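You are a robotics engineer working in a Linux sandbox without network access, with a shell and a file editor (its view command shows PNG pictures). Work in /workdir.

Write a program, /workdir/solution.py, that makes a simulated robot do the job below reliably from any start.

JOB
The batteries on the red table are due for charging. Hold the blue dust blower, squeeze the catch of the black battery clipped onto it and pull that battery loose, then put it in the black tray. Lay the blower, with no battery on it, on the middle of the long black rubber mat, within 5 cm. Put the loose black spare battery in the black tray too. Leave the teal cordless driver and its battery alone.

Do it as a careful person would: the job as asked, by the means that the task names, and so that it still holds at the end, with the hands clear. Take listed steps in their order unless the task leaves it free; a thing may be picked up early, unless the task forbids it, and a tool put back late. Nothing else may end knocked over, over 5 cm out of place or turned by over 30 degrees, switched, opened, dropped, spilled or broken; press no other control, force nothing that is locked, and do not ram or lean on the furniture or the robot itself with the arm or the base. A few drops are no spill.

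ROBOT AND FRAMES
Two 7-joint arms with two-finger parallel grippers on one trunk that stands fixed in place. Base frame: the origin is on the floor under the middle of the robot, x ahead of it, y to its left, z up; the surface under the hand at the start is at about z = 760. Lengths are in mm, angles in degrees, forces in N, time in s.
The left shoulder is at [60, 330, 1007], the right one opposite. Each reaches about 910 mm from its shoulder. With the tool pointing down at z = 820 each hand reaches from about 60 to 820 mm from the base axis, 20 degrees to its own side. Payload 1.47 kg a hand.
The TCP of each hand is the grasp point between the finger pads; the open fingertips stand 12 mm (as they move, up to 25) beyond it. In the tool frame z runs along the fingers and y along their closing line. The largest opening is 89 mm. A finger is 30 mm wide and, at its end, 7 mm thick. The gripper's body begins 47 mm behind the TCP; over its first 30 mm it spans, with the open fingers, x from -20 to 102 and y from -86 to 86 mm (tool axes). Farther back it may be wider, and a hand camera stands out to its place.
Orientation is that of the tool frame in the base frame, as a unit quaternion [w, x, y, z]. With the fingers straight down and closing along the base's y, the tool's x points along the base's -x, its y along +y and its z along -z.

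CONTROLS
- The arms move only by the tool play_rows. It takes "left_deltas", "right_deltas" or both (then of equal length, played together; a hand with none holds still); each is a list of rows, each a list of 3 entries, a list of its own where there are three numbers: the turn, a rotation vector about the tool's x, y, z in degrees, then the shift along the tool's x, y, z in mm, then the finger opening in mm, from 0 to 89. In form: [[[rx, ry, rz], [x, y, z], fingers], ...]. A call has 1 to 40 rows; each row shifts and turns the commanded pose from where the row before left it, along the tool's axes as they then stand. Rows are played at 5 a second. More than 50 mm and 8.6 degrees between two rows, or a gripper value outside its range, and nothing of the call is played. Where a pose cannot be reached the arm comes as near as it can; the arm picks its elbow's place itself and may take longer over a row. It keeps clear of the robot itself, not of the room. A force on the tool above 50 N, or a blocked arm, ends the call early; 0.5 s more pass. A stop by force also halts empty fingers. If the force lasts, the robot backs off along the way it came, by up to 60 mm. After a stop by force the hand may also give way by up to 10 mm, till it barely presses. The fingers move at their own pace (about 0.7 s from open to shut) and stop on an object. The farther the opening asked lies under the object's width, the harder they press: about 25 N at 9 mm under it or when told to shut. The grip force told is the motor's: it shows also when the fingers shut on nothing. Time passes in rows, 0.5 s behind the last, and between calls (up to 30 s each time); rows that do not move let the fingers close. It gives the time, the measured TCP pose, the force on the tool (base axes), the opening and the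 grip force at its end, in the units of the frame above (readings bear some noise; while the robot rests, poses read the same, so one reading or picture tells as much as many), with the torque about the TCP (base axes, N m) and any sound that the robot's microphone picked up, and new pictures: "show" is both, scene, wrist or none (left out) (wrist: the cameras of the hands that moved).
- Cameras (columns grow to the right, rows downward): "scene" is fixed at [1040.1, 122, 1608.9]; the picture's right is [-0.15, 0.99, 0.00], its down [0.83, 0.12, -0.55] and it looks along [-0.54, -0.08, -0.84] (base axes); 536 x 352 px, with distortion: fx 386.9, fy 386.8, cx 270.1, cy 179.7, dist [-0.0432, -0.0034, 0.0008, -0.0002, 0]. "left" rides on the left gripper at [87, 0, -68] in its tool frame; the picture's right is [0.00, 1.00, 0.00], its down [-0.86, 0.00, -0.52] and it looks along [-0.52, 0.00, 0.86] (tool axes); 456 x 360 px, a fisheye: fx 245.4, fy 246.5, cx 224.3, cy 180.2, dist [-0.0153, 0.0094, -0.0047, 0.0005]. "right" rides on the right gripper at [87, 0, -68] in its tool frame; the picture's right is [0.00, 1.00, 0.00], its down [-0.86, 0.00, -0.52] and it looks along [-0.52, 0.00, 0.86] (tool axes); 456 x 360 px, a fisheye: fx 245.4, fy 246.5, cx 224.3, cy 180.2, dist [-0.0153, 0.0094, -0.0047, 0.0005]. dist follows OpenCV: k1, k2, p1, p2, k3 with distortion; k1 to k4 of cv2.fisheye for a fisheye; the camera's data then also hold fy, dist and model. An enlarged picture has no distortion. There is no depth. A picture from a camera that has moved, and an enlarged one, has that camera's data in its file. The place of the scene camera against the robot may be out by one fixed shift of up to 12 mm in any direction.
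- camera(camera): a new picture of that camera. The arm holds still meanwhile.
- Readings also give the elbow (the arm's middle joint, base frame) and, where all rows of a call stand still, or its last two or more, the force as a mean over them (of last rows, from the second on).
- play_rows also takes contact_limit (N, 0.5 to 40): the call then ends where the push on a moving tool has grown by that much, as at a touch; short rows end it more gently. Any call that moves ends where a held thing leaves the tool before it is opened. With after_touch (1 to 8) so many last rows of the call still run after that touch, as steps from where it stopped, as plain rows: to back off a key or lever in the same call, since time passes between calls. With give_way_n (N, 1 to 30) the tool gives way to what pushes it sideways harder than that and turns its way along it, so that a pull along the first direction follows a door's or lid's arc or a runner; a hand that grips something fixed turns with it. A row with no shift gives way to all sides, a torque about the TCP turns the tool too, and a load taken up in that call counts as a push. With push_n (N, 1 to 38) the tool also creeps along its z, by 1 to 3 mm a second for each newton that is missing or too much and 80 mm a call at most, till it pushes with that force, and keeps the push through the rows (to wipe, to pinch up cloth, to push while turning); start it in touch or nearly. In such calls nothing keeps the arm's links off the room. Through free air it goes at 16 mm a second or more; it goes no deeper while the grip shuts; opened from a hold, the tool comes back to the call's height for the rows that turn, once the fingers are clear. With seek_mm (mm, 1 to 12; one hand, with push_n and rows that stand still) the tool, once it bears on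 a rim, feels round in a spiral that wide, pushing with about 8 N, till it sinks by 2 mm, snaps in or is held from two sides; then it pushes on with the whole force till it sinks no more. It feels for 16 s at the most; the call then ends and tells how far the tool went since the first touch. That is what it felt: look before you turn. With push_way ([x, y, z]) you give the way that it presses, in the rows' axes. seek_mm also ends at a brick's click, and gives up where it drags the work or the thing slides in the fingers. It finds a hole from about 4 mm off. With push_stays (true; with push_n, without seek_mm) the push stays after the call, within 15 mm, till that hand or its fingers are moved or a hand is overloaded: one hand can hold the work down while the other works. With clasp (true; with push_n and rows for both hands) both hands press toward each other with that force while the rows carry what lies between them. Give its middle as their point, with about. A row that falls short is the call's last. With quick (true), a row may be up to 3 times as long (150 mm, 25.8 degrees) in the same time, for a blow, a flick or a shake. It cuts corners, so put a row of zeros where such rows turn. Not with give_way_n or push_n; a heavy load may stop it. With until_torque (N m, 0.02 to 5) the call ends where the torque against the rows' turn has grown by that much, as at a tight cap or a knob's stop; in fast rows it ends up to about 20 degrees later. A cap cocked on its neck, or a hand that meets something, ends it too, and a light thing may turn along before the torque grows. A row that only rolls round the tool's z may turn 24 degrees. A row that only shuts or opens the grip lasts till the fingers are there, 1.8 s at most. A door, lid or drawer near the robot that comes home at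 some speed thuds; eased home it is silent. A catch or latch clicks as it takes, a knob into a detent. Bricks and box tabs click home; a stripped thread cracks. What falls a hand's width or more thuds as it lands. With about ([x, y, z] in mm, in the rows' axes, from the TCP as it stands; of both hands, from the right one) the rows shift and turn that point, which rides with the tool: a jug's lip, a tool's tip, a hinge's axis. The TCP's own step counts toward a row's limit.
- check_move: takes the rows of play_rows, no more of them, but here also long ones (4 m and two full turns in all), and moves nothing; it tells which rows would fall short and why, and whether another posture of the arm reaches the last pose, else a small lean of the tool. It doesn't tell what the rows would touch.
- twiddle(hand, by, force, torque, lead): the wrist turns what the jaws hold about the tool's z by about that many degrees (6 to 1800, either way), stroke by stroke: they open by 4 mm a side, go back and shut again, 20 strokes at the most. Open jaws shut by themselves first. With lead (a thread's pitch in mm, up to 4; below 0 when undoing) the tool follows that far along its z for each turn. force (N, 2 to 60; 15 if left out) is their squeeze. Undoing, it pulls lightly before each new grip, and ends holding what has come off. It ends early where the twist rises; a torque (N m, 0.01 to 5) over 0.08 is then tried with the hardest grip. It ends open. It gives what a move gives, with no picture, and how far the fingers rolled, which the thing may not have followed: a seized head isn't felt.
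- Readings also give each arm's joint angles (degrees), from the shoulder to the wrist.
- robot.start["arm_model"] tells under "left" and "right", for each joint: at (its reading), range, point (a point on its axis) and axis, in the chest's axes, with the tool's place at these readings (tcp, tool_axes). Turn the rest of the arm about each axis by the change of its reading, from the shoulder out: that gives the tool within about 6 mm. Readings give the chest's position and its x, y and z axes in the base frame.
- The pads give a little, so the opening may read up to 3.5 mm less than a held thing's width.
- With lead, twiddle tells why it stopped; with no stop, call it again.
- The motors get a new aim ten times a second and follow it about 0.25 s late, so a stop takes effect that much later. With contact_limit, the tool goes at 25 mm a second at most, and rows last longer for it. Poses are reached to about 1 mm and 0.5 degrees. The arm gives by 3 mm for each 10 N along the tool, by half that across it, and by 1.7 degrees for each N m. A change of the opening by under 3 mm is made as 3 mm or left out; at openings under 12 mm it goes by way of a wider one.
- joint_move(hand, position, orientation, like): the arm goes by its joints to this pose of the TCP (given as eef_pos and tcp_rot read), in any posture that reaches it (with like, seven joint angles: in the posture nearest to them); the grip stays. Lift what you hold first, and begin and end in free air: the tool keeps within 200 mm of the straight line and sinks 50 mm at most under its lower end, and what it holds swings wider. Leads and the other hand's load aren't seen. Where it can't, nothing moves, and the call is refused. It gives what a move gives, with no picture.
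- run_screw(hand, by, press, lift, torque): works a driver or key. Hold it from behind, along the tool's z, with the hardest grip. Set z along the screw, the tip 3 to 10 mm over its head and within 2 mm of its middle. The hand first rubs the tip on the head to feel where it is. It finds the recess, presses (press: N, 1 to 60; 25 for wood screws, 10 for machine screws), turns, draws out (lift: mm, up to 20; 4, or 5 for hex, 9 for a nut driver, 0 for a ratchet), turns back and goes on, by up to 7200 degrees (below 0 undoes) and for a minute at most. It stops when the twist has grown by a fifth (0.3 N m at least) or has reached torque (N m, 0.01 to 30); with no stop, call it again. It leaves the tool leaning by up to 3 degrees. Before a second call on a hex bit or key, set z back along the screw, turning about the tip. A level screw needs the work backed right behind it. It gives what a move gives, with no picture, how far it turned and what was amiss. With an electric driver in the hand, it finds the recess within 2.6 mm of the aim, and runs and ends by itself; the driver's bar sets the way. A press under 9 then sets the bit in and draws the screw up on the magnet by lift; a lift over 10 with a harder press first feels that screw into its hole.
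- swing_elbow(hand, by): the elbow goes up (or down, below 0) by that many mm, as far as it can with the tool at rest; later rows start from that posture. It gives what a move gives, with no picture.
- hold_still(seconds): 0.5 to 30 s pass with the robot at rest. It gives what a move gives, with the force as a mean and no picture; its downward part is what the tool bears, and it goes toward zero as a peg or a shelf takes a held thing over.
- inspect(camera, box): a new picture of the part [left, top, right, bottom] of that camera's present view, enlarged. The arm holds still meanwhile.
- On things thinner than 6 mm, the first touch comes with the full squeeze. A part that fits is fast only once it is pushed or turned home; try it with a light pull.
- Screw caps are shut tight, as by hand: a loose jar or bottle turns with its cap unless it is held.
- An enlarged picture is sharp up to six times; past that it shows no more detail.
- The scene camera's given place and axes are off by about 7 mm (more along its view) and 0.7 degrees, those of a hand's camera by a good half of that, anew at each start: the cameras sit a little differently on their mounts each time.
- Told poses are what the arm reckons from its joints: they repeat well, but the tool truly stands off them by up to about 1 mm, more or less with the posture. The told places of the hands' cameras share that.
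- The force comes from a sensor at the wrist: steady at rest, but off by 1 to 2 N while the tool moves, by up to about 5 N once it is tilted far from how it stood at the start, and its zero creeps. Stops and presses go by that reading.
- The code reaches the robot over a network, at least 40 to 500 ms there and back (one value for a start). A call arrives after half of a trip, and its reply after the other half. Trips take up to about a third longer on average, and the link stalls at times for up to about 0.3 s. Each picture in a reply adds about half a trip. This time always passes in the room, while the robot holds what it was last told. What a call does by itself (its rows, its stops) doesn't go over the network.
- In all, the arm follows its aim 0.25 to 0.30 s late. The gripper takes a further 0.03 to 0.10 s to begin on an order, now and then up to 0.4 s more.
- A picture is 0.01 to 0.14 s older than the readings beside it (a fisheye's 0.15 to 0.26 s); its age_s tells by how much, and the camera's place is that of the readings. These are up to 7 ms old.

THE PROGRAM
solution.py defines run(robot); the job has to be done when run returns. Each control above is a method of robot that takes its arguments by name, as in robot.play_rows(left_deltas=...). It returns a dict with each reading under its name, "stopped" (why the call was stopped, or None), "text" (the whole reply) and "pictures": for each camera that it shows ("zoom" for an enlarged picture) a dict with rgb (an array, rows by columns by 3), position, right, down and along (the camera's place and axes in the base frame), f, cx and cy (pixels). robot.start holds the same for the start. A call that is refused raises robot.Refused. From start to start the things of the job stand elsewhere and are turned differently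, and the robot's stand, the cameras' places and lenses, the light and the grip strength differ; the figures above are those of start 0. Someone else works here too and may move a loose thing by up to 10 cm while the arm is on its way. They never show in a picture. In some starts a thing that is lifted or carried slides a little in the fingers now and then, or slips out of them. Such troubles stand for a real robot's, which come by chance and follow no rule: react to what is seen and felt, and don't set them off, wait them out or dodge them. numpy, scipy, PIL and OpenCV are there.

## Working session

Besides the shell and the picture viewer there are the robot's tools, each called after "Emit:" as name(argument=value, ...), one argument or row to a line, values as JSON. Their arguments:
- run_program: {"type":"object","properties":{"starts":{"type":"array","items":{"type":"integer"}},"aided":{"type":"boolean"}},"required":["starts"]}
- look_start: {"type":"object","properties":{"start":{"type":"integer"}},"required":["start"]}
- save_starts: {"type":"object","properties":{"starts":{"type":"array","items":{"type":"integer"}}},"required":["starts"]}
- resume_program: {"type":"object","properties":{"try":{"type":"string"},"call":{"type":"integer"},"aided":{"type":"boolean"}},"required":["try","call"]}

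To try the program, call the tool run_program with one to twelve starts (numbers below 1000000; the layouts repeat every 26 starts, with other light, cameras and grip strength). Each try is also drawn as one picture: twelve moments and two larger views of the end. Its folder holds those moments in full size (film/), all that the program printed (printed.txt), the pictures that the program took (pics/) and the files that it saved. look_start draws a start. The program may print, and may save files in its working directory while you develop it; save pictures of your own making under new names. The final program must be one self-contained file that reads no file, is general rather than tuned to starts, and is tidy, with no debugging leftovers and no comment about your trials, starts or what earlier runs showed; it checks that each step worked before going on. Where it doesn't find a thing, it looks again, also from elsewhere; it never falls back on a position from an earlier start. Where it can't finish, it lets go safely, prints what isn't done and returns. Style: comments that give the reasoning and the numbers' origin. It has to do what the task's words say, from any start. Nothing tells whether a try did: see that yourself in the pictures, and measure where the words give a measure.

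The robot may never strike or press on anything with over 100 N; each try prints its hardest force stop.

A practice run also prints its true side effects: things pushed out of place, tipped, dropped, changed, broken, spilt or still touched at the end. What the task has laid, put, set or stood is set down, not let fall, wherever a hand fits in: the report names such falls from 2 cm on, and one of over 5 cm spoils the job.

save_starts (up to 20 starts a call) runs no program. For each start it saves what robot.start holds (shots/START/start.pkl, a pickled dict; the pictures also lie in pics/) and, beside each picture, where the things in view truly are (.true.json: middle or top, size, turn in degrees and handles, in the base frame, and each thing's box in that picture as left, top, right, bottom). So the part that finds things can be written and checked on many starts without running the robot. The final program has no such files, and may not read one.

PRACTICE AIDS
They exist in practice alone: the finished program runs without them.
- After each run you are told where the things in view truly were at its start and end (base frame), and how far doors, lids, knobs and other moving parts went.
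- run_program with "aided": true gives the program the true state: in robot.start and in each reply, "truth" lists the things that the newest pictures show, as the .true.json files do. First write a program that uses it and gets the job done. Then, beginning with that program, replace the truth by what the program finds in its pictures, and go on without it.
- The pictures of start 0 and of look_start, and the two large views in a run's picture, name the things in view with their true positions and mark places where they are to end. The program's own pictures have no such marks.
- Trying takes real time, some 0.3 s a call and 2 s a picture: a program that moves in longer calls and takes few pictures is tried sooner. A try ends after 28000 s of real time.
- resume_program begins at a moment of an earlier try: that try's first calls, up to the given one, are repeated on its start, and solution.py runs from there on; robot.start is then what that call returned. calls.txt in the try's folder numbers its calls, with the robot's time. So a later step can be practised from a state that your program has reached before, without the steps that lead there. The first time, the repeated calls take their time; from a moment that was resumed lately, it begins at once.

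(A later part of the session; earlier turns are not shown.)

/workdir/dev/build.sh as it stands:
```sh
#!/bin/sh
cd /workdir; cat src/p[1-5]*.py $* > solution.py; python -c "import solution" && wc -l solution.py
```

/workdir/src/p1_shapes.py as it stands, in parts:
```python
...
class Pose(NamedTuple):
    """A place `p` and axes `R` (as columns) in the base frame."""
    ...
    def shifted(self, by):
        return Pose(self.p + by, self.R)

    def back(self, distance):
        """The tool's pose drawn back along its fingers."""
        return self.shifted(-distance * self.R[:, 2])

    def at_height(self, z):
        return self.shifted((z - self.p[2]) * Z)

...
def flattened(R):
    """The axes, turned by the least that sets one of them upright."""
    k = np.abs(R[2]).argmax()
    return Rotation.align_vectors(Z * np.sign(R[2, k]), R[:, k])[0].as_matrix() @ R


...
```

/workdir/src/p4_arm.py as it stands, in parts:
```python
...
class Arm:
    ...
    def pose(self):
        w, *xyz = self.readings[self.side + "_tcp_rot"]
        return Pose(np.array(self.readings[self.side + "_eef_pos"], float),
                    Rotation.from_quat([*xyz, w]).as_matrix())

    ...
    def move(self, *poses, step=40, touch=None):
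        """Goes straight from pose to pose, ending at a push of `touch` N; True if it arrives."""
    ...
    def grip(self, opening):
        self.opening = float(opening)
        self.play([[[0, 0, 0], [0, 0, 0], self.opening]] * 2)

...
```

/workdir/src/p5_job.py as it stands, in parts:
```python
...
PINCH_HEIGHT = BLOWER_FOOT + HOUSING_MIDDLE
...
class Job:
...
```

Emit:
run_program(
  starts=[5203,5204,5205,5208,5211,5212,5213,5214,5215,5217,5218,5219],
)

```text
start 5203: the program ran to its end; ended at 301 s after 101 calls; force stops 0; side effects: none; picture: runs/029_start5203/film.png
truly, at the start (base frame, mm): dust blower middle [650.0, 164.0, 836.0], turned -98.0 degrees; blower battery pack middle [700.0, 121.0, 926.0], turned -98.0 degrees; ticket tray top [420.0, -220.0, 763.0], turned -90.0 degrees; rubber bench mat middle [535.0, 115.0, 761.0], turned -86.0 degrees; spare battery pack middle [648.0, -60.0, 777.0], turned -66.0 degrees; ticket tray middle [420.0, -220.0, 777.0], turned -90.0 degrees; blower battery pack release catch middle [737.0, 116.0, 927.0], turned to -0.0 degrees (shut 0.0, open 14.0); dust blower trigger middle [700.0, 204.0, 836.0], slid to -0.0 (shut 0.0, open 5.0); axial fan middle [460.0, -420.0, 771.0], turned -75.0 degrees
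truly, at the end (base frame, mm): dust blower middle [520.0, 135.0, 836.0], turned -105.0 degrees; blower battery pack middle [376.0, -220.0, 780.0], turned -106.0 degrees; ticket tray top [420.0, -220.0, 763.0], turned -90.0 degrees; rubber bench mat middle [536.0, 115.0, 761.0], turned -86.0 degrees; spare battery pack middle [487.0, -219.0, 780.0], turned -85.0 degrees; axial fan middle [460.0, -420.0, 771.0], turned -75.0 degrees; blower battery pack release catch middle [411.0, -230.0, 781.0], turned to -0.0 degrees (shut 0.0, open 14.0); dust blower trigger middle [574.0, 169.0, 836.0], slid to -0.0 (shut 0.0, open 5.0); ticket tray middle [420.0, -220.0, 777.0], turned -90.0 degrees; spare battery pack release catch middle [524.0, -216.0, 781.0], turned to -0.0 degrees (shut 0.0, open 14.0); loose lamp door middle [400.0, -553.0, 770.0], turned -94.0 degrees; main board middle [600.0, -490.0, 767.0], turned -10.0 degrees
truly, parts that move: blower battery pack release catch turns from 0 (shut) to 14 (open) degrees: -0 at the start, -0 to 13.2 on the way, -0 at the end; dust blower trigger slides from 0 (shut) to 5 (open) mm: -0 at the start, -0 to -0 on the way, -0 at the end; spare battery pack release catch turns from 0 (shut) to 14 (open) degrees: -0 at the start, -0 to -0 on the way, -0 at the end

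start 5204: the program ran to its end; ended at 225 s after 84 calls; force stops 0; side effects: none; picture: runs/029_start5204/film.png
truly, at the start (base frame, mm): dust blower middle [650.0, 214.0, 836.0], turned -98.0 degrees; blower battery pack middle [700.0, 171.0, 926.0], turned -98.0 degrees; ticket tray top [420.0, -170.0, 763.0], turned -90.0 degrees; rubber bench mat middle [535.0, 165.0, 761.0], turned -86.0 degrees; spare battery pack middle [624.0, -24.0, 777.0], turned 71.0 degrees; ticket tray middle [420.0, -170.0, 777.0], turned -90.0 degrees; blower battery pack release catch middle [737.0, 166.0, 927.0], turned to -0.0 degrees (shut 0.0, open 14.0); dust blower trigger middle [700.0, 254.0, 836.0], slid to -0.0 (shut 0.0, open 5.0); spare battery pack release catch middle [589.0, -12.0, 778.0], turned to -0.0 degrees (shut 0.0, open 14.0); axial fan middle [460.0, -370.0, 771.0], turned -75.0 degrees
truly, at the end (base frame, mm): dust blower middle [519.0, 181.0, 836.0], turned -104.0 degrees; blower battery pack middle [372.0, -171.0, 780.0], turned -104.0 degrees; ticket tray top [420.0, -170.0, 763.0], turned -90.0 degrees; rubber bench mat middle [535.0, 165.0, 761.0], turned -86.0 degrees; spare battery pack middle [484.0, -169.0, 780.0], turned 86.0 degrees; axial fan middle [460.0, -370.0, 771.0], turned -75.0 degrees; dust blower trigger middle [573.0, 216.0, 836.0], slid to -0.0 (shut 0.0, open 5.0); loose lamp door middle [400.0, -503.0, 770.0], turned -94.0 degrees; blower battery pack release catch middle [408.0, -180.0, 781.0], turned to -0.0 degrees (shut 0.0, open 14.0); main board middle [600.0, -440.0, 767.0], turned -10.0 degrees; spare battery pack release catch middle [447.0, -166.0, 781.0], turned to -0.0 degrees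 (shut 0.0, open 14.0); ticket tray middle [420.0, -170.0, 777.0], turned -90.0 degrees; white lamp carton middle [400.0, -630.0, 788.0], turned -94.0 degrees
truly, parts that move: blower battery pack release catch turns from 0 (shut) to 14 (open) degrees: -0 at the start, -0 to 13.3 on the way, -0 at the end; dust blower trigger slides from 0 (shut) to 5 (open) mm: -0 at the start, -0 to -0 on the way, -0 at the end; spare battery pack release catch turns from 0 (shut) to 14 (open) degrees: -0 at the start, -0 to -0 on the way, -0 at the end

start 5205: the program ran to its end; ended at 92 s after 34 calls; force stops 0; side effects: none; picture: runs/029_start5205/film.png
truly, at the start (base frame, mm): dust blower middle [700.0, 264.0, 836.0], turned -98.0 degrees; blower battery pack middle [750.0, 221.0, 926.0], turned -98.0 degrees; ticket tray top [470.0, -120.0, 763.0], turned -90.0 degrees; rubber bench mat middle [585.0, 215.0, 761.0], turned -86.0 degrees; spare battery pack middle [459.0, 30.0, 777.0], turned 171.0 degrees; spare battery pack release catch middle [453.0, -6.0, 778.0], turned to -0.0 degrees (shut 0.0, open 14.0); ticket tray middle [470.0, -120.0, 777.0], turned -90.0 degrees; axial fan middle [510.0, -320.0, 771.0], turned -75.0 degrees
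truly, at the end (base frame, mm): dust blower middle [904.0, 341.0, 837.0], turned -41.0 degrees; blower battery pack middle [925.0, 241.0, 791.0], turned -41.0 degrees; ticket tray top [470.0, -120.0, 763.0], turned -90.0 degrees; rubber bench mat middle [585.0, 215.0, 761.0], turned -86.0 degrees; spare battery pack middle [459.0, 30.0, 777.0], turned 171.0 degrees; axial fan middle [510.0, -320.0, 771.0], turned -75.0 degrees; loose lamp door middle [450.0, -453.0, 770.0], turned -94.0 degrees; white lamp carton middle [450.0, -580.0, 788.0], turned -94.0 degrees; main board middle [650.0, -390.0, 767.0], turned -10.0 degrees
truly, parts that move: spare battery pack release catch turns from 0 (shut) to 14 (open) degrees: -0 at the start, -0 to -0 on the way, -0 at the end; blower battery pack release catch turns from 0 (shut) to 14 (open) degrees: -0 at the start, -0 to -0 on the way, -0 at the end; dust blower trigger slides from 0 (shut) to 5 (open) mm: -0 at the start, -0 to -0 on the way, -0 at the end
Stopped, as the blower is out of the left hand's reach.  Not done: the blower's battery pulled off and put in the tray; the blower laid on the middle of the mat; the spare battery put in the tray; a last check that the blower still lies in place.

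start 5208: the program ran to its end; ended at 291 s after 117 calls; force stops 0; side effects: none; picture: runs/029_start5208/film.png
truly, at the start (base frame, mm): dust blower middle [700.0, 164.0, 836.0], turned -98.0 degrees; blower battery pack middle [750.0, 121.0, 926.0], turned -98.0 degrees; ticket tray top [470.0, -220.0, 763.0], turned -90.0 degrees; rubber bench mat middle [585.0, 115.0, 761.0], turned -86.0 degrees; spare battery pack middle [475.0, -36.0, 777.0], turned -60.0 degrees; spare battery pack release catch middle [507.0, -18.0, 778.0], turned to -0.0 degrees (shut 0.0, open 14.0); ticket tray middle [470.0, -220.0, 777.0], turned -90.0 degrees; dust blower trigger middle [750.0, 204.0, 836.0], slid to -0.0 (shut 0.0, open 5.0); blower battery pack release catch middle [787.0, 116.0, 927.0], turned to -0.0 degrees (shut 0.0, open 14.0)
truly, at the end (base frame, mm): dust blower middle [570.0, 132.0, 836.0], turned -104.0 degrees; blower battery pack middle [416.0, -220.0, 780.0], turned -106.0 degrees; ticket tray top [470.0, -220.0, 763.0], turned -90.0 degrees; rubber bench mat middle [586.0, 115.0, 761.0], turned -86.0 degrees; spare battery pack middle [508.0, -242.0, 780.0], turned -95.0 degrees; axial fan middle [510.0, -420.0, 771.0], turned -75.0 degrees; blower battery pack release catch middle [452.0, -231.0, 781.0], turned to -0.0 degrees (shut 0.0, open 14.0); spare battery pack release catch middle [544.0, -245.0, 781.0], turned to -0.0 degrees (shut 0.0, open 14.0); ticket tray middle [470.0, -220.0, 777.0], turned -90.0 degrees; loose lamp door middle [450.0, -553.0, 770.0], turned -94.0 degrees; dust blower trigger middle [624.0, 167.0, 836.0], slid to -0.0 (shut 0.0, open 5.0)
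truly, parts that move: spare battery pack release catch turns from 0 (shut) to 14 (open) degrees: -0 at the start, -0 to -0 on the way, -0 at the end; dust blower trigger slides from 0 (shut) to 5 (open) mm: -0 at the start, -0 to -0 on the way, -0 at the end; blower battery pack release catch turns from 0 (shut) to 14 (open) degrees: -0 at the start, -0 to 14 on the way, -0 at the end

start 5211: the program ran to its end; ended at 246 s after 84 calls; force stops 0; side effects: none; picture: runs/029_start5211/film.png
truly, at the start (base frame, mm): dust blower middle [700.0, 214.0, 836.0], turned -98.0 degrees; blower battery pack middle [750.0, 171.0, 926.0], turned -98.0 degrees; ticket tray top [470.0, -170.0, 763.0], turned -90.0 degrees; rubber bench mat middle [585.0, 165.0, 761.0], turned -86.0 degrees; spare battery pack middle [565.0, -8.0, 777.0], turned -1.0 degrees; ticket tray middle [470.0, -170.0, 777.0], turned -90.0 degrees; spare battery pack release catch middle [566.0, 29.0, 778.0], turned to -0.0 degrees (shut 0.0, open 14.0)
truly, at the end (base frame, mm): dust blower middle [565.0, 182.0, 836.0], turned -104.0 degrees; blower battery pack middle [419.0, -170.0, 780.0], turned -104.0 degrees; ticket tray top [470.0, -170.0, 763.0], turned -90.0 degrees; rubber bench mat middle [586.0, 165.0, 761.0], turned -86.0 degrees; spare battery pack middle [530.0, -167.0, 780.0], turned 89.0 degrees; axial fan middle [510.0, -370.0, 771.0], turned -75.0 degrees; dust blower trigger middle [618.0, 217.0, 836.0], slid to -0.0 (shut 0.0, open 5.0); loose lamp door middle [450.0, -503.0, 770.0], turned -94.0 degrees; blower battery pack release catch middle [455.0, -179.0, 781.0], turned to -0.0 degrees (shut 0.0, open 14.0); spare battery pack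 release catch middle [494.0, -166.0, 781.0], turned to -0.0 degrees (shut 0.0, open 14.0); ticket tray middle [470.0, -170.0, 777.0], turned -90.0 degrees; white lamp carton middle [450.0, -630.0, 788.0], turned -94.0 degrees; main board middle [650.0, -440.0, 767.0], turned -10.0 degrees
truly, parts that move: spare battery pack release catch turns from 0 (shut) to 14 (open) degrees: -0 at the start, -0 to -0 on the way, -0 at the end; blower battery pack release catch turns from 0 (shut) to 14 (open) degrees: -0 at the start, -0 to 13.8 on the way, -0 at the end; dust blower trigger slides from 0 (shut) to 5 (open) mm: -0 at the start, -0 to -0 on the way, -0 at the end

start 5212: the program ran to its end; ended at 226 s after 84 calls; force stops 0; side effects: none; picture: runs/029_start5212/film.png
truly, at the start (base frame, mm): dust blower middle [700.0, 214.0, 836.0], turned -98.0 degrees; blower battery pack middle [750.0, 171.0, 926.0], turned -98.0 degrees; ticket tray top [470.0, -170.0, 763.0], turned -90.0 degrees; rubber bench mat middle [585.0, 165.0, 761.0], turned -86.0 degrees; spare battery pack middle [729.0, 18.0, 777.0], turned 179.0 degrees; ticket tray middle [470.0, -170.0, 777.0], turned -90.0 degrees
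truly, at the end (base frame, mm): dust blower middle [564.0, 180.0, 836.0], turned -103.0 degrees; blower battery pack middle [420.0, -171.0, 780.0], turned -103.0 degrees; ticket tray top [470.0, -170.0, 763.0], turned -90.0 degrees; rubber bench mat middle [585.0, 166.0, 761.0], turned -86.0 degrees; spare battery pack middle [531.0, -172.0, 780.0], turned 89.0 degrees; axial fan middle [510.0, -370.0, 771.0], turned -75.0 degrees; dust blower trigger middle [617.0, 216.0, 836.0], slid to -0.0 (shut 0.0, open 5.0); loose lamp door middle [450.0, -503.0, 770.0], turned -94.0 degrees; blower battery pack release catch middle [456.0, -179.0, 781.0], turned to -0.0 degrees (shut 0.0, open 14.0); spare battery pack release catch middle [494.0, -172.0, 781.0], turned to -0.0 degrees (shut 0.0, open 14.0); ticket tray middle [470.0, -170.0, 777.0], turned -90.0 degrees; white lamp carton middle [450.0, -630.0, 788.0], turned -94.0 degrees; main board middle [650.0, -440.0, 767.0], turned -10.0 degrees
truly, parts that move: blower battery pack release catch turns from 0 (shut) to 14 (open) degrees: -0 at the start, -0 to 13.4 on the way, -0 at the end; dust blower trigger slides from 0 (shut) to 5 (open) mm: -0 at the start, -0 to -0 on the way, -0 at the end; spare battery pack release catch turns from 0 (shut) to 14 (open) degrees: -0 at the start, -0 to -0 on the way, -0 at the end

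start 5213: the program ran to its end; ended at 231 s after 85 calls; force stops 0; side effects: none; picture: runs/029_start5213/film.png
truly, at the start (base frame, mm): dust blower middle [750.0, 264.0, 836.0], turned -98.0 degrees; blower battery pack middle [800.0, 221.0, 926.0], turned -98.0 degrees; ticket tray top [520.0, -120.0, 763.0], turned -90.0 degrees; rubber bench mat middle [635.0, 215.0, 761.0], turned -86.0 degrees; spare battery pack middle [786.0, 29.0, 777.0], turned 79.0 degrees; ticket tray middle [520.0, -120.0, 777.0], turned -90.0 degrees; axial fan middle [560.0, -320.0, 771.0], turned -75.0 degrees
truly, at the end (base frame, mm): dust blower middle [618.0, 231.0, 836.0], turned -103.0 degrees; blower battery pack middle [472.0, -120.0, 780.0], turned -103.0 degrees; ticket tray top [520.0, -120.0, 763.0], turned -90.0 degrees; rubber bench mat middle [635.0, 215.0, 761.0], turned -86.0 degrees; spare battery pack middle [582.0, -120.0, 780.0], turned 80.0 degrees; loose lamp door middle [500.0, -453.0, 770.0], turned -94.0 degrees; axial fan middle [560.0, -320.0, 771.0], turned -75.0 degrees; dust blower trigger middle [672.0, 266.0, 836.0], slid to -0.0 (shut 0.0, open 5.0); white lamp carton middle [500.0, -580.0, 788.0], turned -94.0 degrees
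truly, parts that move: blower battery pack release catch turns from 0 (shut) to 14 (open) degrees: -0 at the start, -0 to 13.4 on the way, -0 at the end; dust blower trigger slides from 0 (shut) to 5 (open) mm: -0 at the start, -0 to -0 on the way, -0 at the end; spare battery pack release catch turns from 0 (shut) to 14 (open) degrees: -0 at the start, -0 to -0 on the way, -0 at the end

start 5214: the program ran to its end; ended at 299 s after 101 calls; force stops 0; side effects: none; picture: runs/029_start5214/film.png
truly, at the start (base frame, mm): dust blower middle [700.0, 264.0, 836.0], turned -98.0 degrees; blower battery pack middle [750.0, 221.0, 926.0], turned -98.0 degrees; ticket tray top [470.0, -120.0, 763.0], turned -90.0 degrees; rubber bench mat middle [585.0, 215.0, 761.0], turned -86.0 degrees; spare battery pack middle [740.0, 25.0, 777.0], turned 163.0 degrees; ticket tray middle [470.0, -120.0, 777.0], turned -90.0 degrees
truly, at the end (base frame, mm): dust blower middle [571.0, 234.0, 836.0], turned -105.0 degrees; blower battery pack middle [423.0, -122.0, 780.0], turned -104.0 degrees; ticket tray top [470.0, -120.0, 763.0], turned -90.0 degrees; rubber bench mat middle [585.0, 216.0, 761.0], turned -86.0 degrees; spare battery pack middle [534.0, -120.0, 780.0], turned 94.0 degrees; dust blower trigger middle [625.0, 268.0, 836.0], slid to -0.0 (shut 0.0, open 5.0); loose lamp door middle [450.0, -453.0, 770.0], turned -94.0 degrees; axial fan middle [510.0, -320.0, 771.0], turned -75.0 degrees; white lamp carton middle [450.0, -580.0, 788.0], turned -94.0 degrees; main board middle [650.0, -390.0, 767.0], turned -10.0 degrees; blower battery pack release catch middle [459.0, -131.0, 781.0], turned to -0.0 degrees (shut 0.0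, open 14.0)
truly, parts that move: blower battery pack release catch turns from 0 (shut) to 14 (open) degrees: -0 at the start, -0 to 13.6 on the way, -0 at the end; dust blower trigger slides from 0 (shut) to 5 (open) mm: -0 at the start, -0 to -0 on the way, -0 at the end; spare battery pack release catch turns from 0 (shut) to 14 (open) degrees: -0 at the start, -0 to -0 on the way, -0 at the end

start 5215: the program ran to its end; ended at 291 s after 109 calls; force stops 0; side effects: none; picture: runs/029_start5215/film.png
truly, at the start (base frame, mm): dust blower middle [650.0, 214.0, 836.0], turned -98.0 degrees; blower battery pack middle [700.0, 171.0, 926.0], turned -98.0 degrees; ticket tray top [420.0, -170.0, 763.0], turned -90.0 degrees; rubber bench mat middle [535.0, 165.0, 761.0], turned -86.0 degrees; spare battery pack middle [458.0, -7.0, 777.0], turned -82.0 degrees; ticket tray middle [420.0, -170.0, 777.0], turned -90.0 degrees; spare battery pack release catch middle [494.0, -2.0, 778.0], turned to -0.0 degrees (shut 0.0, open 14.0); axial fan middle [460.0, -370.0, 771.0], turned -75.0 degrees
truly, at the end (base frame, mm): dust blower middle [519.0, 183.0, 836.0], turned -103.0 degrees; blower battery pack middle [373.0, -173.0, 780.0], turned -103.0 degrees; ticket tray top [420.0, -170.0, 763.0], turned -90.0 degrees; rubber bench mat middle [536.0, 165.0, 761.0], turned -86.0 degrees; spare battery pack middle [482.0, -172.0, 780.0], turned -81.0 degrees; axial fan middle [460.0, -370.0, 771.0], turned -75.0 degrees; dust blower trigger middle [573.0, 219.0, 836.0], slid to -0.0 (shut 0.0, open 5.0); loose lamp door middle [400.0, -503.0, 770.0], turned -94.0 degrees; blower battery pack release catch middle [408.0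, -181.0, 781.0], turned to -0.0 degrees (shut 0.0, open 14.0); main board middle [600.0, -440.0, 767.0], turned -10.0 degrees; spare battery pack release catch middle [518.0, -166.0, 781.0], turned to -0.0 degrees (shut 0.0, open 14.0); ticket tray middle [420.0, -170.0, 777.0], turned -90.0 degrees; white lamp carton middle [400.0, -630.0, 788.0], turned -94.0 degrees
truly, parts that move: spare battery pack release catch turns from 0 (shut) to 14 (open) degrees: -0 at the start, -0 to -0 on the way, -0 at the end; blower battery pack release catch turns from 0 (shut) to 14 (open) degrees: -0 at the start, -0 to 14 on the way, -0 at the end; dust blower trigger slides from 0 (shut) to 5 (open) mm: -0 at the start, -0 to -0 on the way, -0 at the end

start 5217: the program ran to its end; ended at 243 s after 84 calls; force stops 0; side effects: none; picture: runs/029_start5217/film.png
truly, at the start (base frame, mm): dust blower middle [700.0, 264.0, 836.0], turned -98.0 degrees; blower battery pack middle [750.0, 221.0, 926.0], turned -98.0 degrees; ticket tray top [470.0, -120.0, 763.0], turned -90.0 degrees; rubber bench mat middle [585.0, 215.0, 761.0], turned -86.0 degrees; spare battery pack middle [644.0, -7.0, 777.0], turned -5.0 degrees; ticket tray middle [470.0, -120.0, 777.0], turned -90.0 degrees; spare battery pack release catch middle [647.0, 29.0, 778.0], turned to -0.0 degrees (shut 0.0, open 14.0); axial fan middle [510.0, -320.0, 771.0], turned -75.0 degrees
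truly, at the end (base frame, mm): dust blower middle [574.0, 235.0, 836.0], turned -104.0 degrees; blower battery pack middle [420.0, -121.0, 780.0], turned -103.0 degrees; ticket tray top [470.0, -120.0, 763.0], turned -90.0 degrees; rubber bench mat middle [586.0, 215.0, 761.0], turned -86.0 degrees; spare battery pack middle [535.0, -120.0, 780.0], turned 85.0 degrees; dust blower trigger middle [628.0, 270.0, 836.0], slid to -0.0 (shut 0.0, open 5.0); loose lamp door middle [450.0, -453.0, 770.0], turned -94.0 degrees; axial fan middle [510.0, -320.0, 771.0], turned -75.0 degrees; white lamp carton middle [450.0, -580.0, 788.0], turned -94.0 degrees; main board middle [650.0, -390.0, 767.0], turned -10.0 degrees; blower battery pack release catch middle [455.0, -129.0, 781.0], turned to -0.0 degrees (shut 0.0, open 14.0)
truly, parts that move: spare battery pack release catch turns from 0 (shut) to 14 (open) degrees: -0 at the start, -0 to -0 on the way, -0 at the end; blower battery pack release catch turns from 0 (shut) to 14 (open) degrees: -0 at the start, -0 to 13.8 on the way, -0 at the end; dust blower trigger slides from 0 (shut) to 5 (open) mm: -0 at the start, -0 to -0 on the way, -0 at the end

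start 5218: the program ran to its end; ended at 222 s after 84 calls; force stops 0; side effects: none; picture: runs/029_start5218/film.png
truly, at the start (base frame, mm): dust blower middle [650.0, 164.0, 836.0], turned -98.0 degrees; blower battery pack middle [700.0, 121.0, 926.0], turned -98.0 degrees; ticket tray top [420.0, -220.0, 763.0], turned -90.0 degrees; rubber bench mat middle [535.0, 115.0, 761.0], turned -86.0 degrees; spare battery pack middle [576.0, -66.0, 777.0], turned -51.0 degrees; ticket tray middle [420.0, -220.0, 777.0], turned -90.0 degrees; spare battery pack release catch middle [604.0, -43.0, 778.0], turned to -0.0 degrees (shut 0.0, open 14.0); axial fan middle [460.0, -420.0, 771.0], turned -75.0 degrees
truly, at the end (base frame, mm): dust blower middle [519.0, 134.0, 836.0], turned -106.0 degrees; blower battery pack middle [372.0, -223.0, 780.0], turned -106.0 degrees; ticket tray top [420.0, -220.0, 763.0], turned -90.0 degrees; rubber bench mat middle [536.0, 116.0, 761.0], turned -86.0 degrees; spare battery pack middle [483.0, -221.0, 780.0], turned -96.0 degrees; axial fan middle [460.0, -420.0, 771.0], turned -75.0 degrees; blower battery pack release catch middle [407.0, -233.0, 781.0], turned to -0.0 degrees (shut 0.0, open 14.0); dust blower trigger middle [574.0, 167.0, 836.0], slid to -0.0 (shut 0.0, open 5.0); spare battery pack release catch middle [519.0, -224.0, 781.0], turned to -0.0 degrees (shut 0.0, open 14.0); ticket tray middle [420.0, -220.0, 777.0], turned -90.0 degrees; loose lamp door middle [400.0, -553.0, 770.0], turned -94.0 degrees; main board middle [600.0, -490.0, 767.0], turned -10.0 degrees
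truly, parts that move: spare battery pack release catch turns from 0 (shut) to 14 (open) degrees: -0 at the start, -0 to -0 on the way, -0 at the end; blower battery pack release catch turns from 0 (shut) to 14 (open) degrees: -0 at the start, -0 to 13.7 on the way, -0 at the end; dust blower trigger slides from 0 (shut) to 5 (open) mm: -0 at the start, -0 to -0 on the way, -0 at the end

start 5219: the program ran to its end; ended at 258 s after 93 calls; force stops 0; side effects: none; picture: runs/029_start5219/film.png
truly, at the start (base frame, mm): dust blower middle [650.0, 214.0, 836.0], turned -98.0 degrees; blower battery pack middle [700.0, 171.0, 926.0], turned -98.0 degrees; ticket tray top [420.0, -170.0, 763.0], turned -90.0 degrees; rubber bench mat middle [535.0, 165.0, 761.0], turned -86.0 degrees; spare battery pack middle [439.0, 10.0, 777.0], turned 89.0 degrees; spare battery pack release catch middle [402.0, 10.0, 778.0], turned to -0.0 degrees (shut 0.0, open 14.0); ticket tray middle [420.0, -170.0, 777.0], turned -90.0 degrees
truly, at the end (base frame, mm): dust blower middle [518.0, 180.0, 836.0], turned -104.0 degrees; blower battery pack middle [372.0, -168.0, 780.0], turned -104.0 degrees; ticket tray top [420.0, -170.0, 763.0], turned -90.0 degrees; rubber bench mat middle [535.0, 165.0, 761.0], turned -86.0 degrees; spare battery pack middle [482.0, -172.0, 780.0], turned 90.0 degrees; axial fan middle [460.0, -370.0, 771.0], turned -75.0 degrees; dust blower trigger middle [571.0, 215.0, 836.0], slid to -0.0 (shut 0.0, open 5.0); loose lamp door middle [400.0, -503.0, 770.0], turned -94.0 degrees; blower battery pack release catch middle [408.0, -177.0, 781.0], turned to -0.0 degrees (shut 0.0, open 14.0); spare battery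 pack release catch middle [445.0, -172.0, 781.0], turned to -0.0 degrees (shut 0.0, open 14.0); main board middle [600.0, -440.0, 767.0], turned -10.0 degrees; ticket tray middle [420.0, -170.0, 777.0], turned -90.0 degrees; white lamp carton middle [400.0, -630.0, 788.0], turned -94.0 degrees
truly, parts that move: spare battery pack release catch turns from 0 (shut) to 14 (open) degrees: -0 at the start, -0 to -0 on the way, -0 at the end; blower battery pack release catch turns from 0 (shut) to 14 (open) degrees: -0 at the start, -0 to 13.4 on the way, -0 at the end; dust blower trigger slides from 0 (shut) to 5 (open) mm: -0 at the start, -0 to -0 on the way, -0 at the end
```

View /workdir/runs/029_start5205/film.png

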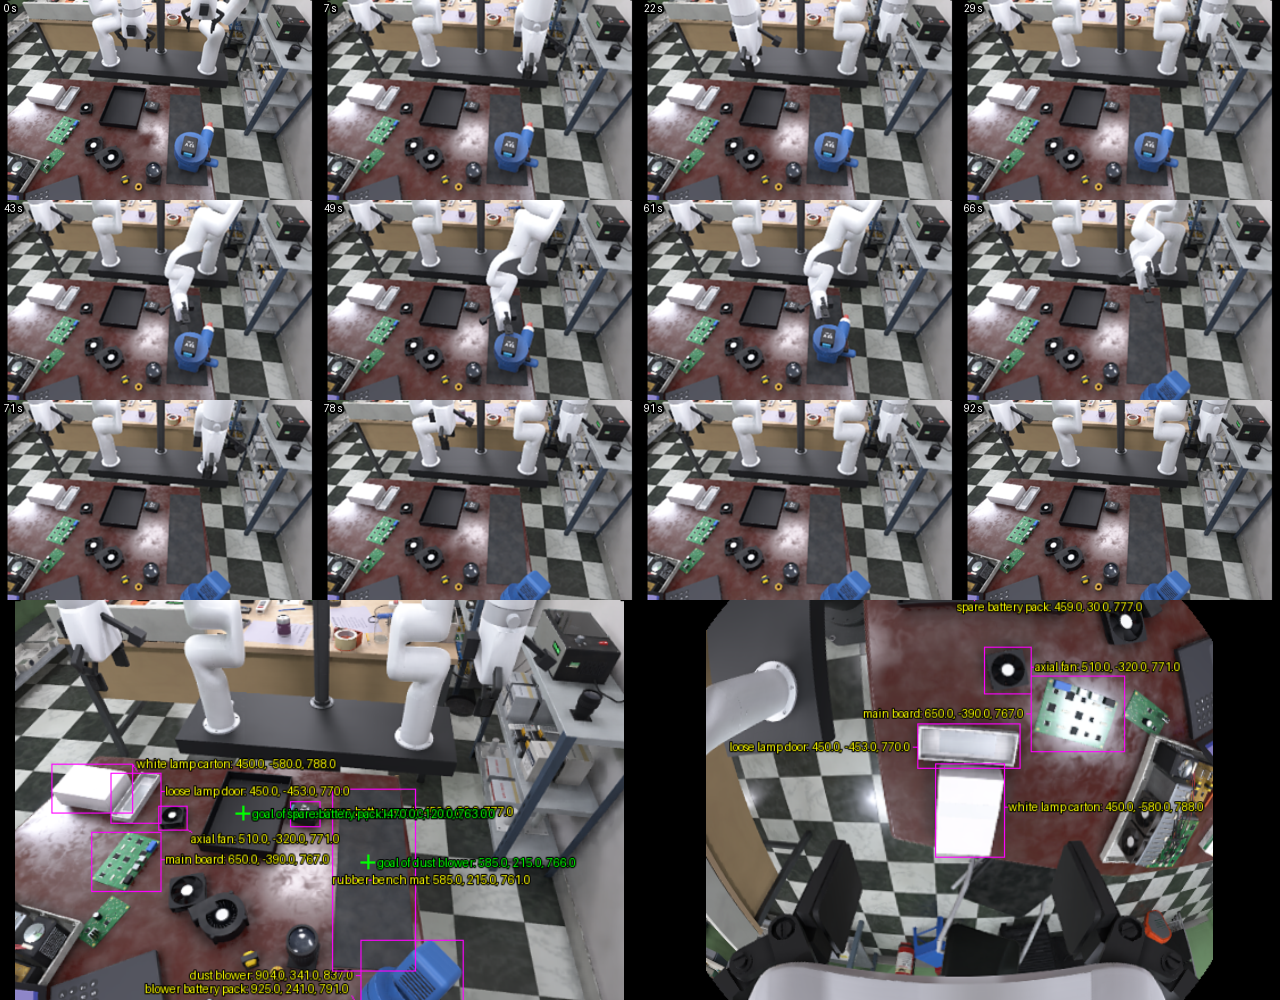

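```bash
cd /workdir; cp solution.py dev/solution_v29.py; rm -rf dev/src_v29; cp -r src dev/src_v29; tr '\n' ';' < runs/029_start5205/calls.txt; ls runs/029_start5205/pics runs/029_start5205/film; dev/build.sh dev/tail.py
```

```text
1 1.8 s joint_move;2 7.4 s joint_move;3 7.6 s camera;4 13.8 s joint_move;5 16.4 s joint_move;6 16.6 s camera;7 22.0 s joint_move;8 22.1 s camera;9 29.2 s joint_move;10 32.7 s joint_move;11 34.0 s play_rows;12 42.9 s play_rows;13 43.1 s camera;14 45.7 s play_rows;15 48.5 s play_rows;16 49.5 s play_rows;17 51.0 s play_rows;18 53.1 s play_rows;19 55.5 s play_rows;20 57.4 s play_rows;21 60.6 s play_rows;22 61.9 s play_rows;23 63.3 s play_rows;24 63.6 s camera;25 65.9 s play_rows;26 67.2 s play_rows;27 70.7 s joint_move;28 70.9 s camera;29 75.8 s joint_move;30 77.8 s joint_move;31 77.9 s camera;32 84.5 s joint_move;33 84.7 s camera;34 91.4 s joint_move;runs/029_start5205/film:
00_0s.png
01_7s.png
02_22s.png
03_29s.png
04_43s.png
05_49s.png
06_61s.png
07_66s.png
08_71s.png
09_78s.png
10_91s.png
11_92s.png

runs/029_start5205/pics:
000_left.json
000_left.png
000_right.json
000_right.png
000_scene.json
000_scene.png
004_left.json
004_left.png
008_right.json
008_right.png
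011_right.json
011_right.png
018_left.json
018_left.png
032_left.json
032_left.png
037_left.json
037_left.png
042_right.json
042_right.png
045_right.json
045_right.png
1267 solution.py
```

Emit:
run_program(
  starts=[5205],
  aided=true,
)

```text
start 5205: the program ran to its end; ended at 263 s after 93 calls; force stops 0; side effects: none; picture: runs/030_start5205/film.png
truly, at the start (base frame, mm): dust blower middle [700.0, 264.0, 836.0], turned -98.0 degrees; blower battery pack middle [750.0, 221.0, 926.0], turned -98.0 degrees; ticket tray top [470.0, -120.0, 763.0], turned -90.0 degrees; rubber bench mat middle [585.0, 215.0, 761.0], turned -86.0 degrees; spare battery pack middle [459.0, 30.0, 777.0], turned 171.0 degrees; spare battery pack release catch middle [453.0, -6.0, 778.0], turned to -0.0 degrees (shut 0.0, open 14.0); ticket tray middle [470.0, -120.0, 777.0], turned -90.0 degrees; axial fan middle [510.0, -320.0, 771.0], turned -75.0 degrees
truly, at the end (base frame, mm): dust blower middle [571.0, 233.0, 836.0], turned -104.0 degrees; blower battery pack middle [424.0, -122.0, 780.0], turned -104.0 degrees; ticket tray top [470.0, -120.0, 763.0], turned -90.0 degrees; rubber bench mat middle [585.0, 215.0, 761.0], turned -86.0 degrees; spare battery pack middle [536.0, -121.0, 780.0], turned 107.0 degrees; dust blower trigger middle [625.0, 268.0, 836.0], slid to -0.0 (shut 0.0, open 5.0); loose lamp door middle [450.0, -453.0, 770.0], turned -94.0 degrees; axial fan middle [510.0, -320.0, 771.0], turned -75.0 degrees; white lamp carton middle [450.0, -580.0, 788.0], turned -94.0 degrees; main board middle [650.0, -390.0, 767.0], turned -10.0 degrees; blower battery pack release catch middle [459.0, -131.0, 781.0], turned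 to -0.0 degrees (shut 0.0, open 14.0); spare battery pack release catch middle [501.0, -131.0, 781.0], turned to -0.0 degrees (shut 0.0, open 14.0)
truly, parts that move: spare battery pack release catch turns from 0 (shut) to 14 (open) degrees: -0 at the start, -0 to -0 on the way, -0 at the end; blower battery pack release catch turns from 0 (shut) to 14 (open) degrees: -0 at the start, -0 to 13.2 on the way, -0 at the end; dust blower trigger slides from 0 (shut) to 5 (open) mm: -0 at the start, -0 to -0 on the way, -0 at the end
```

```bash
cd /workdir; grep -v "mount_error\|find_clutter\|find_batteries\|find_rect" runs/030_start5205/log.txt | cut -c1-200 | sed 's/ q\[.*//; s/^ *//' | head -70
```

```text
> survey(2)
TRUTH dust blower [700.0, 264.0, 836.0] h-8.0 tilt0
TRUTH blower battery pack [750.0, 221.0, 926.0] h-8.0 tilt0
TRUTH rubber bench mat [585.0, 215.0, 761.0] h4.0 tilt0
TRUTH spare battery pack [459.0, 30.0, 777.0] h261.0 tilt0
jump(right, <430.0 -380.0 1150.0 h90.0 z[-0.0, -0.0, -1.0]>, [4.3, -18.3, -9.3, 105.0, -2.9, 93.0, -94.7]) = None | t1.8 <429.6 -381.4 1150.2 h89.5 z[-0.0, 0.01, -1.0]> F[-0.3, 0.0, 0.0] gap88.9
jump(left, <560.0 250.0 1150.0 h90.0 z[-0.0, -0.0, -1.0]>, [12.6, 8.8, -4.1, 76.1, 0.6, 95.2, 98.6]) = None | t7.4 <559.8 250.3 1150.0 h90.1 z[-0.0, 0.0, -1.0]> F[-0.1, 0.2, 0.1] gap88.9
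LOOK 0
find_blower() = <739.8 228.6 763.0 h-8.1 z>
jump(left, <430.0 380.0 1150.0 h90.0 z[-0.0, -0.0, -1.0]>, [-3.6, -18.0, -3.3, 105.1, -1.0, 92.9, 83.3]) = None | t14.2 <431.0 379.3 1149.9 h90.0 z[-0.0, -0.0, -1.0]> F[-0.1, 0.0, 0.0] gap88.9
TRUTH ticket tray [470.0, -120.0, 777.0] h0.0 tilt0
jump(right, <430.0 -60.0 1150.0 h90.0 z[-0.0, -0.0, -1.0]>, [28.5, -1.6, 7.4, 88.6, 0.2, 93.0, -54.1]) = None | t16.8 <430.2 -60.7 1149.8 h90.0 z[-0.0, -0.0, -1.0]> F[-0.1, 0.1, -0.4] gap88.9
LOOK 1
jump(right, <564.2 -77.9 1150.0 h90.0 z[-0.0, -0.0, -1.0]>, [29.2, 24.2, -4.2, 54.4, 1.7, 101.5, -64.3]) = None | t22.5 <564.3 -78.3 1150.5 h90.0 z[-0.0, 0.0, -1.0]> F[-0.4, -0.1, 0.2] gap88.9
LOOK 2
survey = None cpu11.0
> carry_blower(<546.8 177.9 763.0 h-14.0 z>)
> hold_blower()
jump(right, <430.0 -380.0 1150.0 h90.0 z[-0.0, -0.0, -1.0]>, [4.3, -18.3, -9.3, 105.0, -2.9, 93.0, -94.7]) = None | t29.1 <430.5 -379.2 1150.6 h90.0 z[-0.0, 0.0, -1.0]> F[0.1, -0.3, 0.0] gap88.9 q
jump(left, <628.2 200.9 1090.0 h-76.1 z[0.97, 0.24, 0.0]>, [5.8, -4.1, 18.0, 132.3, -128.1, 51.1, 53.0]) = None | t32.5 <628.6 200.0 1089.9 h-76.1 z[0.97, 0.24, 0.0]> F[0.8, 2.4, 0.1] gap88.9
grip(left, 70.0) = None | t34.8 <627.8 201.0 1090.3 h-76.1 z[0.97, 0.24, 0.0]> F[0.6, 2.3, -0.1] gap69.8
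move(left, <628.2 200.9 885.0 h-76.1 z[0.97, 0.24, 0.0]>, touch=4) = True | t44.0 <627.7 201.0 884.7 h-76.1 z[0.97, 0.24, 0.0]> F[0.7, 2.3, -0.1] gap69.8
LOOK 3
find_blower(<739.8 228.6 763.0 h-8.1 z>) = <739.8 232.2 763.0 h-6.9 z>
> pinch(<676.7 214.8 885.0 h-76.1 z[0.97, 0.24, 0.0]>)
move(left, <662.1 211.2 885.0 h-76.1 z[0.97, 0.24, 0.0]>, step=10, touch=3) = True | t46.6 <662.4 211.6 884.8 h-76.1 z[0.97, 0.24, -0.0]> F[0.9, 2.2, -0.1] gap69.8
STOP stopped in row 12 (left hand): the force on the tool changed by as much as was asked; the commanded pose now lies on the
move(left, <691.2 218.4 885.0 h-76.1 z[0.97, 0.24, 0.0]>, step=2, touch=3) = False | t49.7 <679.3 215.0 884.9 h-76.2 z[0.97, 0.24, -0.01]> F[-0.6, 2.1, 0.6] gap69.8
move(left, <676.4 214.3 885.0 h-76.2 z[0.97, 0.24, -0.01]>) = True | t50.6 <677.0 214.9 884.9 h-76.1 z[0.97, 0.24, 0.0]> F[0.7, 2.1, 0.2] gap69.8
grip(left, 0) = None | t52.1 <674.3 213.7 884.2 h-76.3 z[0.97, 0.24, -0.0]> F[-2.9, 1.2, 0.2] gap48.0
pinch = True
hold_blower = None
TRUTH dust blower [701.0, 264.0, 850.0] h-8.0 tilt1
TRUTH blower battery pack [752.0, 223.0, 941.0] h-8.0 tilt1
move(left, <674.3 213.7 899.0 h-76.3 z[0.97, 0.24, -0.0]>, step=4) = True | t53.8 <675.8 214.7 898.8 h-76.1 z[0.97, 0.24, -0.01]> F[0.6, 2.2, -10.4] gap48.0
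TRUTH dust blower [654.0, 252.0, 852.0] h-9.0 tilt0
TRUTH blower battery pack [702.0, 207.0, 942.0] h-9.0 tilt0
move(left, <625.8 202.4 899.0 h-77.7 z[0.98, 0.21, 0.0]>, step=10) = True | t56.5 <626.7 202.4 899.6 h-77.8 z[0.98, 0.21, 0.01]> F[0.8, 2.1, -11.2] gap48.0
TRUTH dust blower [605.0, 239.0, 851.0] h-11.0 tilt0
TRUTH blower battery pack [654.0, 195.0, 941.0] h-11.0 tilt0
move(left, <577.3 191.1 899.0 h-79.2 z[0.98, 0.19, 0.0]>, step=10) = True | t58.5 <577.6 191.5 899.0 h-79.0 z[0.98, 0.19, 0.0]> F[0.8, 2.3, -11.6] gap48.0
TRUTH dust blower [558.0, 227.0, 851.0] h-12.0 tilt1
TRUTH blower battery pack [605.0, 181.0, 941.0] h-12.0 tilt1
move(left, <528.8 179.8 899.0 h-80.7 z[0.99, 0.16, 0.01]>, step=10) = True | t60.5 <528.8 179.3 898.6 h-80.5 z[0.99, 0.16, 0.01]> F[0.4, 2.0, -11.0] gap48.0
TRUTH dust blower [511.0, 215.0, 851.0] h-14.0 tilt0
TRUTH blower battery pack [556.0, 169.0, 941.0] h-14.0 tilt0
move(left, <480.3 168.5 899.0 h-82.1 z[0.99, 0.14, 0.01]>, step=10) = True | t62.2 <480.1 168.9 899.1 h-82.1 z[0.99, 0.14, 0.0]> F[0.8, 2.0, -11.2] gap48.0
TRUTH dust blower [511.0, 215.0, 836.0] h-14.0 tilt0
TRUTH blower battery pack [556.0, 168.0, 927.0] h-14.0 tilt0
move(left, <480.3 168.5 883.0 h-82.1 z[0.99, 0.14, 0.01]>, step=2, touch=14) = True | t64.8 <479.9 168.4 884.3 h-82.1 z[0.99, 0.14, 0.01]> F[-0.6, 2.6, -7.6] gap48.0
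carry_blower = None
> unclip()
jump(right, <572.9 59.3 1112.0 h69.2 z[-0.05, 0.53, -0.85]>, [23.0, 23.6, 5.9, 70.4, 28.2, 74.8, -49.4]) = None | t66.6 <572.6 61.1 1111.4 h69.3 z[-0.05, 0.52, -0.85]> F[0.4, 0.4, -0.3] gap88.9
LOOK 4
> close_in(right, Grip(<562.6 166.3 942.6 h68.1 z[-0.04, 0.53, -0.85]> w73), <557.2 169.6 926.0 h-15.1 z>)
TRUTH dust blower [511.0, 215.0, 836.0] h-14.0 tilt1
TRUTH blower battery pack [556.0, 168.0, 927.0] h-14.0 tilt1
move(right, <567.4 108.0 1035.8 h68.1 z[-0.04, 0.53, -0.85]>, touch=4) = True | t72.5 <567.6 106.5 1036.3 h68.1 z[-0.05, 0.53, -0.85]> F[0.6, 0.2, 0.1] gap88.9
LOOK 5
battery_near(<557.2 169.6 926.0 h-15.1 z>, 909.0, [<461.2 29.1 778.5 h-99.7 z>]) = <556.7 168.7 926.0 h-13.7 z>
move(right, <564.7 141.7 980.7 h69.4 z[-0.06, 0.53, -0.85]>, touch=4) = True | t76.4 <564.5 142.0 981.1 h69.4 z[-0.05, 0.53, -0.85]> F[0.5, 0.2, 0.1] gap88.9
LOOK 6
battery_near(<556.7 168.7 926.0 h-13.7 z>, 909.0, [<461.2 29.1 778.5 h-99.7 z>]) = <556.5 169.0 926.0 h-14.4 z>
move(right, <563.8 144.6 976.5 h68.7 z[-0.05, 0.53, -0.85]>, <562.4 159.4 952.8 h68.7 z[-0.05, 0.53, -0.85]>, touch=4) = True | t78.9 <563.0 159.7 953.1 h68.7 z[-0.05, 0.53, -0.85]> F[0.4, 0.6, 0.
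move(right, <561.8 165.7 942.6 h68.7 z[-0.05, 0.53, -0.85]>, step=2, touch=3) = True | t81.0 <561.5 165.6 942.1 h68.7 z[-0.05, 0.53, -0.85]> F[0.1, 0.1, 0.1] gap88.9
TRUTH dust blower [512.0, 215.0, 836.0] h-14.0 tilt0
TRUTH blower battery pack [557.0, 168.0, 927.0] h-14.0 tilt0
grip(right, 0) = None | t83.0 <560.4 165.8 943.2 h68.8 z[-0.05, 0.53, -0.84]> F[-2.7, -0.8, 0.9] gap72.9
close_in = [<556.5 169.0 926.0 h-14.4 z>, True]
TRUTH dust blower [511.0, 215.0, 836.0] h-14.0 tilt1
```

```bash
cd /workdir/runs/029_start5205; python - <<'E'
from PIL import Image
a=[Image.open('film/'+n) for n in ('05_49s.png','06_61s.png')]
print(a[0].size)
W,H=a[0].size
box=(int(W*.48),int(H*.4),int(W*.8),H)
a=[i.crop(box).resize((400,480),Image.LANCZOS) for i in a]
b=Image.open('pics/032_left.png').convert('RGB')
o=Image.new('RGB',(800+456,480)); o.paste(a[0],(0,0)); o.paste(a[1],(400,0)); o.paste(b,(800,0)); o.save('/workdir/dev/m.png')
E
cat pics/032_left.json | head -c 500
```

```text
(640, 400)
{"position": [581.4, 103.1, 885.4], "right": [-0.0007, -0.0039, -1.0], "down": [-0.7057, 0.7085, -0.0023], "along": [0.7085, 0.7057, -0.0032], "f": 245.4, "cx": 224.3, "cy": 180.2, "fy": 246.5, "dist": [-0.0153, 0.0094, -0.0047, 0.0005], "model": "fisheye", "age_s": 0.223}
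```

View /workdir/dev/m.png

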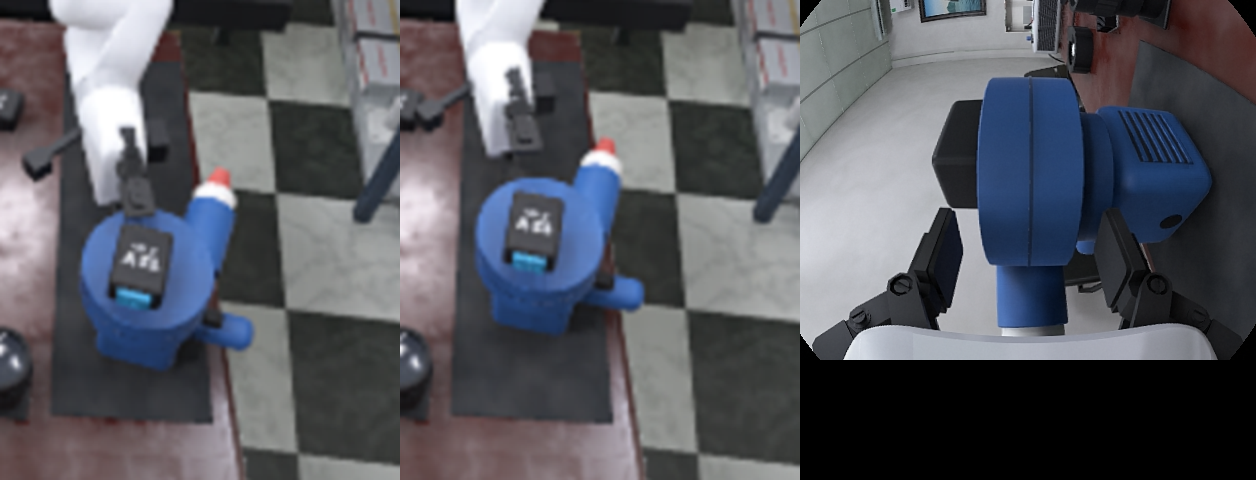

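```bash
cd /workdir; cat > dev/resume2.py <<'E'

def _run(robot):
    st=robot.start
    print(st.get('stopped'), st['left_eef_pos'], st['left_finger_gap'], st['left_ft_force'], st['left_torque'])
    job=Job(robot); arm=job.left; arm.opening=0
    for t in st.get('truth') or []:
        if t['name']=='dust blower': print(t['centre'],t['yaw'],t['tilt'])
    robot.camera(camera='left')
    end=Pose(arm.pose.p, flattened(arm.pose.R)).at_height(PINCH_HEIGHT)
    arm.move(end.shifted(-2 * Z), step=2, touch=14)
    arm.grip(80)
    for i in range(3): arm.move(arm.pose.back(18), step=10, touch=8)
    robot.camera(camera='left')
E
dev/build.sh dev/tail.py dev/resume2.py
```

```text
1280 solution.py
```

Emit:
resume_program(
  try="029_start5205",
  call=18,
  aided=true,
)

```text
start 5205: the program ran to its end; ended at 63 s after 7 calls; force stops 0; side effects: none; picture: runs/031_start5205/film.png
truly, at the start (base frame, mm): dust blower middle [700.0, 264.0, 836.0], turned -98.0 degrees; blower battery pack middle [750.0, 221.0, 926.0], turned -98.0 degrees; ticket tray top [470.0, -120.0, 763.0], turned -90.0 degrees; rubber bench mat middle [585.0, 215.0, 761.0], turned -86.0 degrees; spare battery pack middle [459.0, 30.0, 777.0], turned 171.0 degrees; spare battery pack release catch middle [453.0, -6.0, 778.0], turned to -0.0 degrees (shut 0.0, open 14.0); ticket tray middle [470.0, -120.0, 777.0], turned -90.0 degrees; axial fan middle [510.0, -320.0, 771.0], turned -75.0 degrees
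truly, at the end (base frame, mm): dust blower middle [666.0, 253.0, 836.0], turned -95.0 degrees; blower battery pack middle [719.0, 213.0, 926.0], turned -95.0 degrees; ticket tray top [470.0, -120.0, 763.0], turned -90.0 degrees; rubber bench mat middle [585.0, 215.0, 761.0], turned -86.0 degrees; spare battery pack middle [459.0, 30.0, 777.0], turned 171.0 degrees; blower battery pack release catch middle [755.0, 210.0, 927.0], turned to -0.0 degrees (shut 0.0, open 14.0); dust blower trigger middle [714.0, 296.0, 836.0], slid to -0.0 (shut 0.0, open 5.0); projection lens middle [820.0, 95.0, 802.0], turned -90.0 degrees; spare battery pack release catch middle [453.0, -6.0, 778.0], turned to -0.0 degrees (shut 0.0, open 14.0); ring choke middle [870.0, 40.0, 766.0], turned -90.0 degrees; transformer middle [850.0, -20.0, 773.0], turned -60.0 degrees; heat sink middle [940.0, 140.0, 771.0], turned 24.0 degrees; lamp blower middle [773.0, -104.0, 777.0], turned -50.0 degrees; ticket tray middle [470.0, -120.0, 777.0], turned -90.0 degrees; loose lamp door middle [450.0, -453.0, 770.0], turned -94.0 degrees; axial fan middle [510.0, -320.0, 771.0], turned -75.0 degrees
truly, parts that move: spare battery pack release catch turns from 0 (shut) to 14 (open) degrees: -0 at the start, -0 to -0 on the way, -0 at the end; blower battery pack release catch turns from 0 (shut) to 14 (open) degrees: -0 at the start, -0 to -0 on the way, -0 at the end; dust blower trigger slides from 0 (shut) to 5 (open) mm: -0 at the start, -0 to -0 on the way, -0 at the end
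None [676.0, 213.4, 903.4] 50.7 [-1.6, 1.1, 0.9] [0.24, -0.05, -0.28]
[699.0, 263.0, 854.0] -99.0 13
```

```bash
cd /workdir; r=$(ls -d runs/* | tail -1); echo $r; grep -v "TRUTH.*\(battery\|mat\|tray\)" $r/log.txt | sed -E 's/ q\[.*//; s/\(left, <[^>]*>/(/' | cut -c1-170
```

```text
runs/031_start5205
TRUTH dust blower [699.0, 263.0, 854.0] h-9.0 tilt13
LOOK 0
  STOP stopped in row 8 (left hand): the force on the tool changed by as much as was asked; the commanded pose now lies on the 
  TRUTH dust blower [699.0, 262.0, 852.0] h-8.0 tilt12
move(, step=2, touch=14) = False | t55.7 <675.6 212.1 901.7 h-76.1 z[0.97, 0.24, 0.03]> F[-0.7, 1.6, -2.6] gap50.3
  TRUTH dust blower [690.0, 261.0, 845.0] h-8.0 tilt7
grip(left, 80) = None | t58.1 <674.8 212.4 903.6 h-76.2 z[0.97, 0.24, 0.02]> F[-3.0, 2.6, 0.3] gap80.7
  TRUTH dust blower [679.0, 256.0, 836.0] h-6.0 tilt0
move(, step=10, touch=8) = True | t59.6 <660.7 208.8 900.2 h-75.9 z[0.97, 0.24, 0.03]> F[4.3, 3.2, -5.9] gap80.7
  TRUTH dust blower [667.0, 254.0, 836.0] h-5.0 tilt0
move(, step=10, touch=8) = True | t61.0 <642.6 204.0 899.7 h-76.0 z[0.97, 0.24, 0.03]> F[1.8, 2.8, -2.0] gap80.3
move(, step=10, touch=8) = True | t62.5 <623.9 198.7 899.8 h-76.1 z[0.97, 0.24, 0.03]> F[0.8, 1.9, 0.2] gap80.0
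LOOK 1
```

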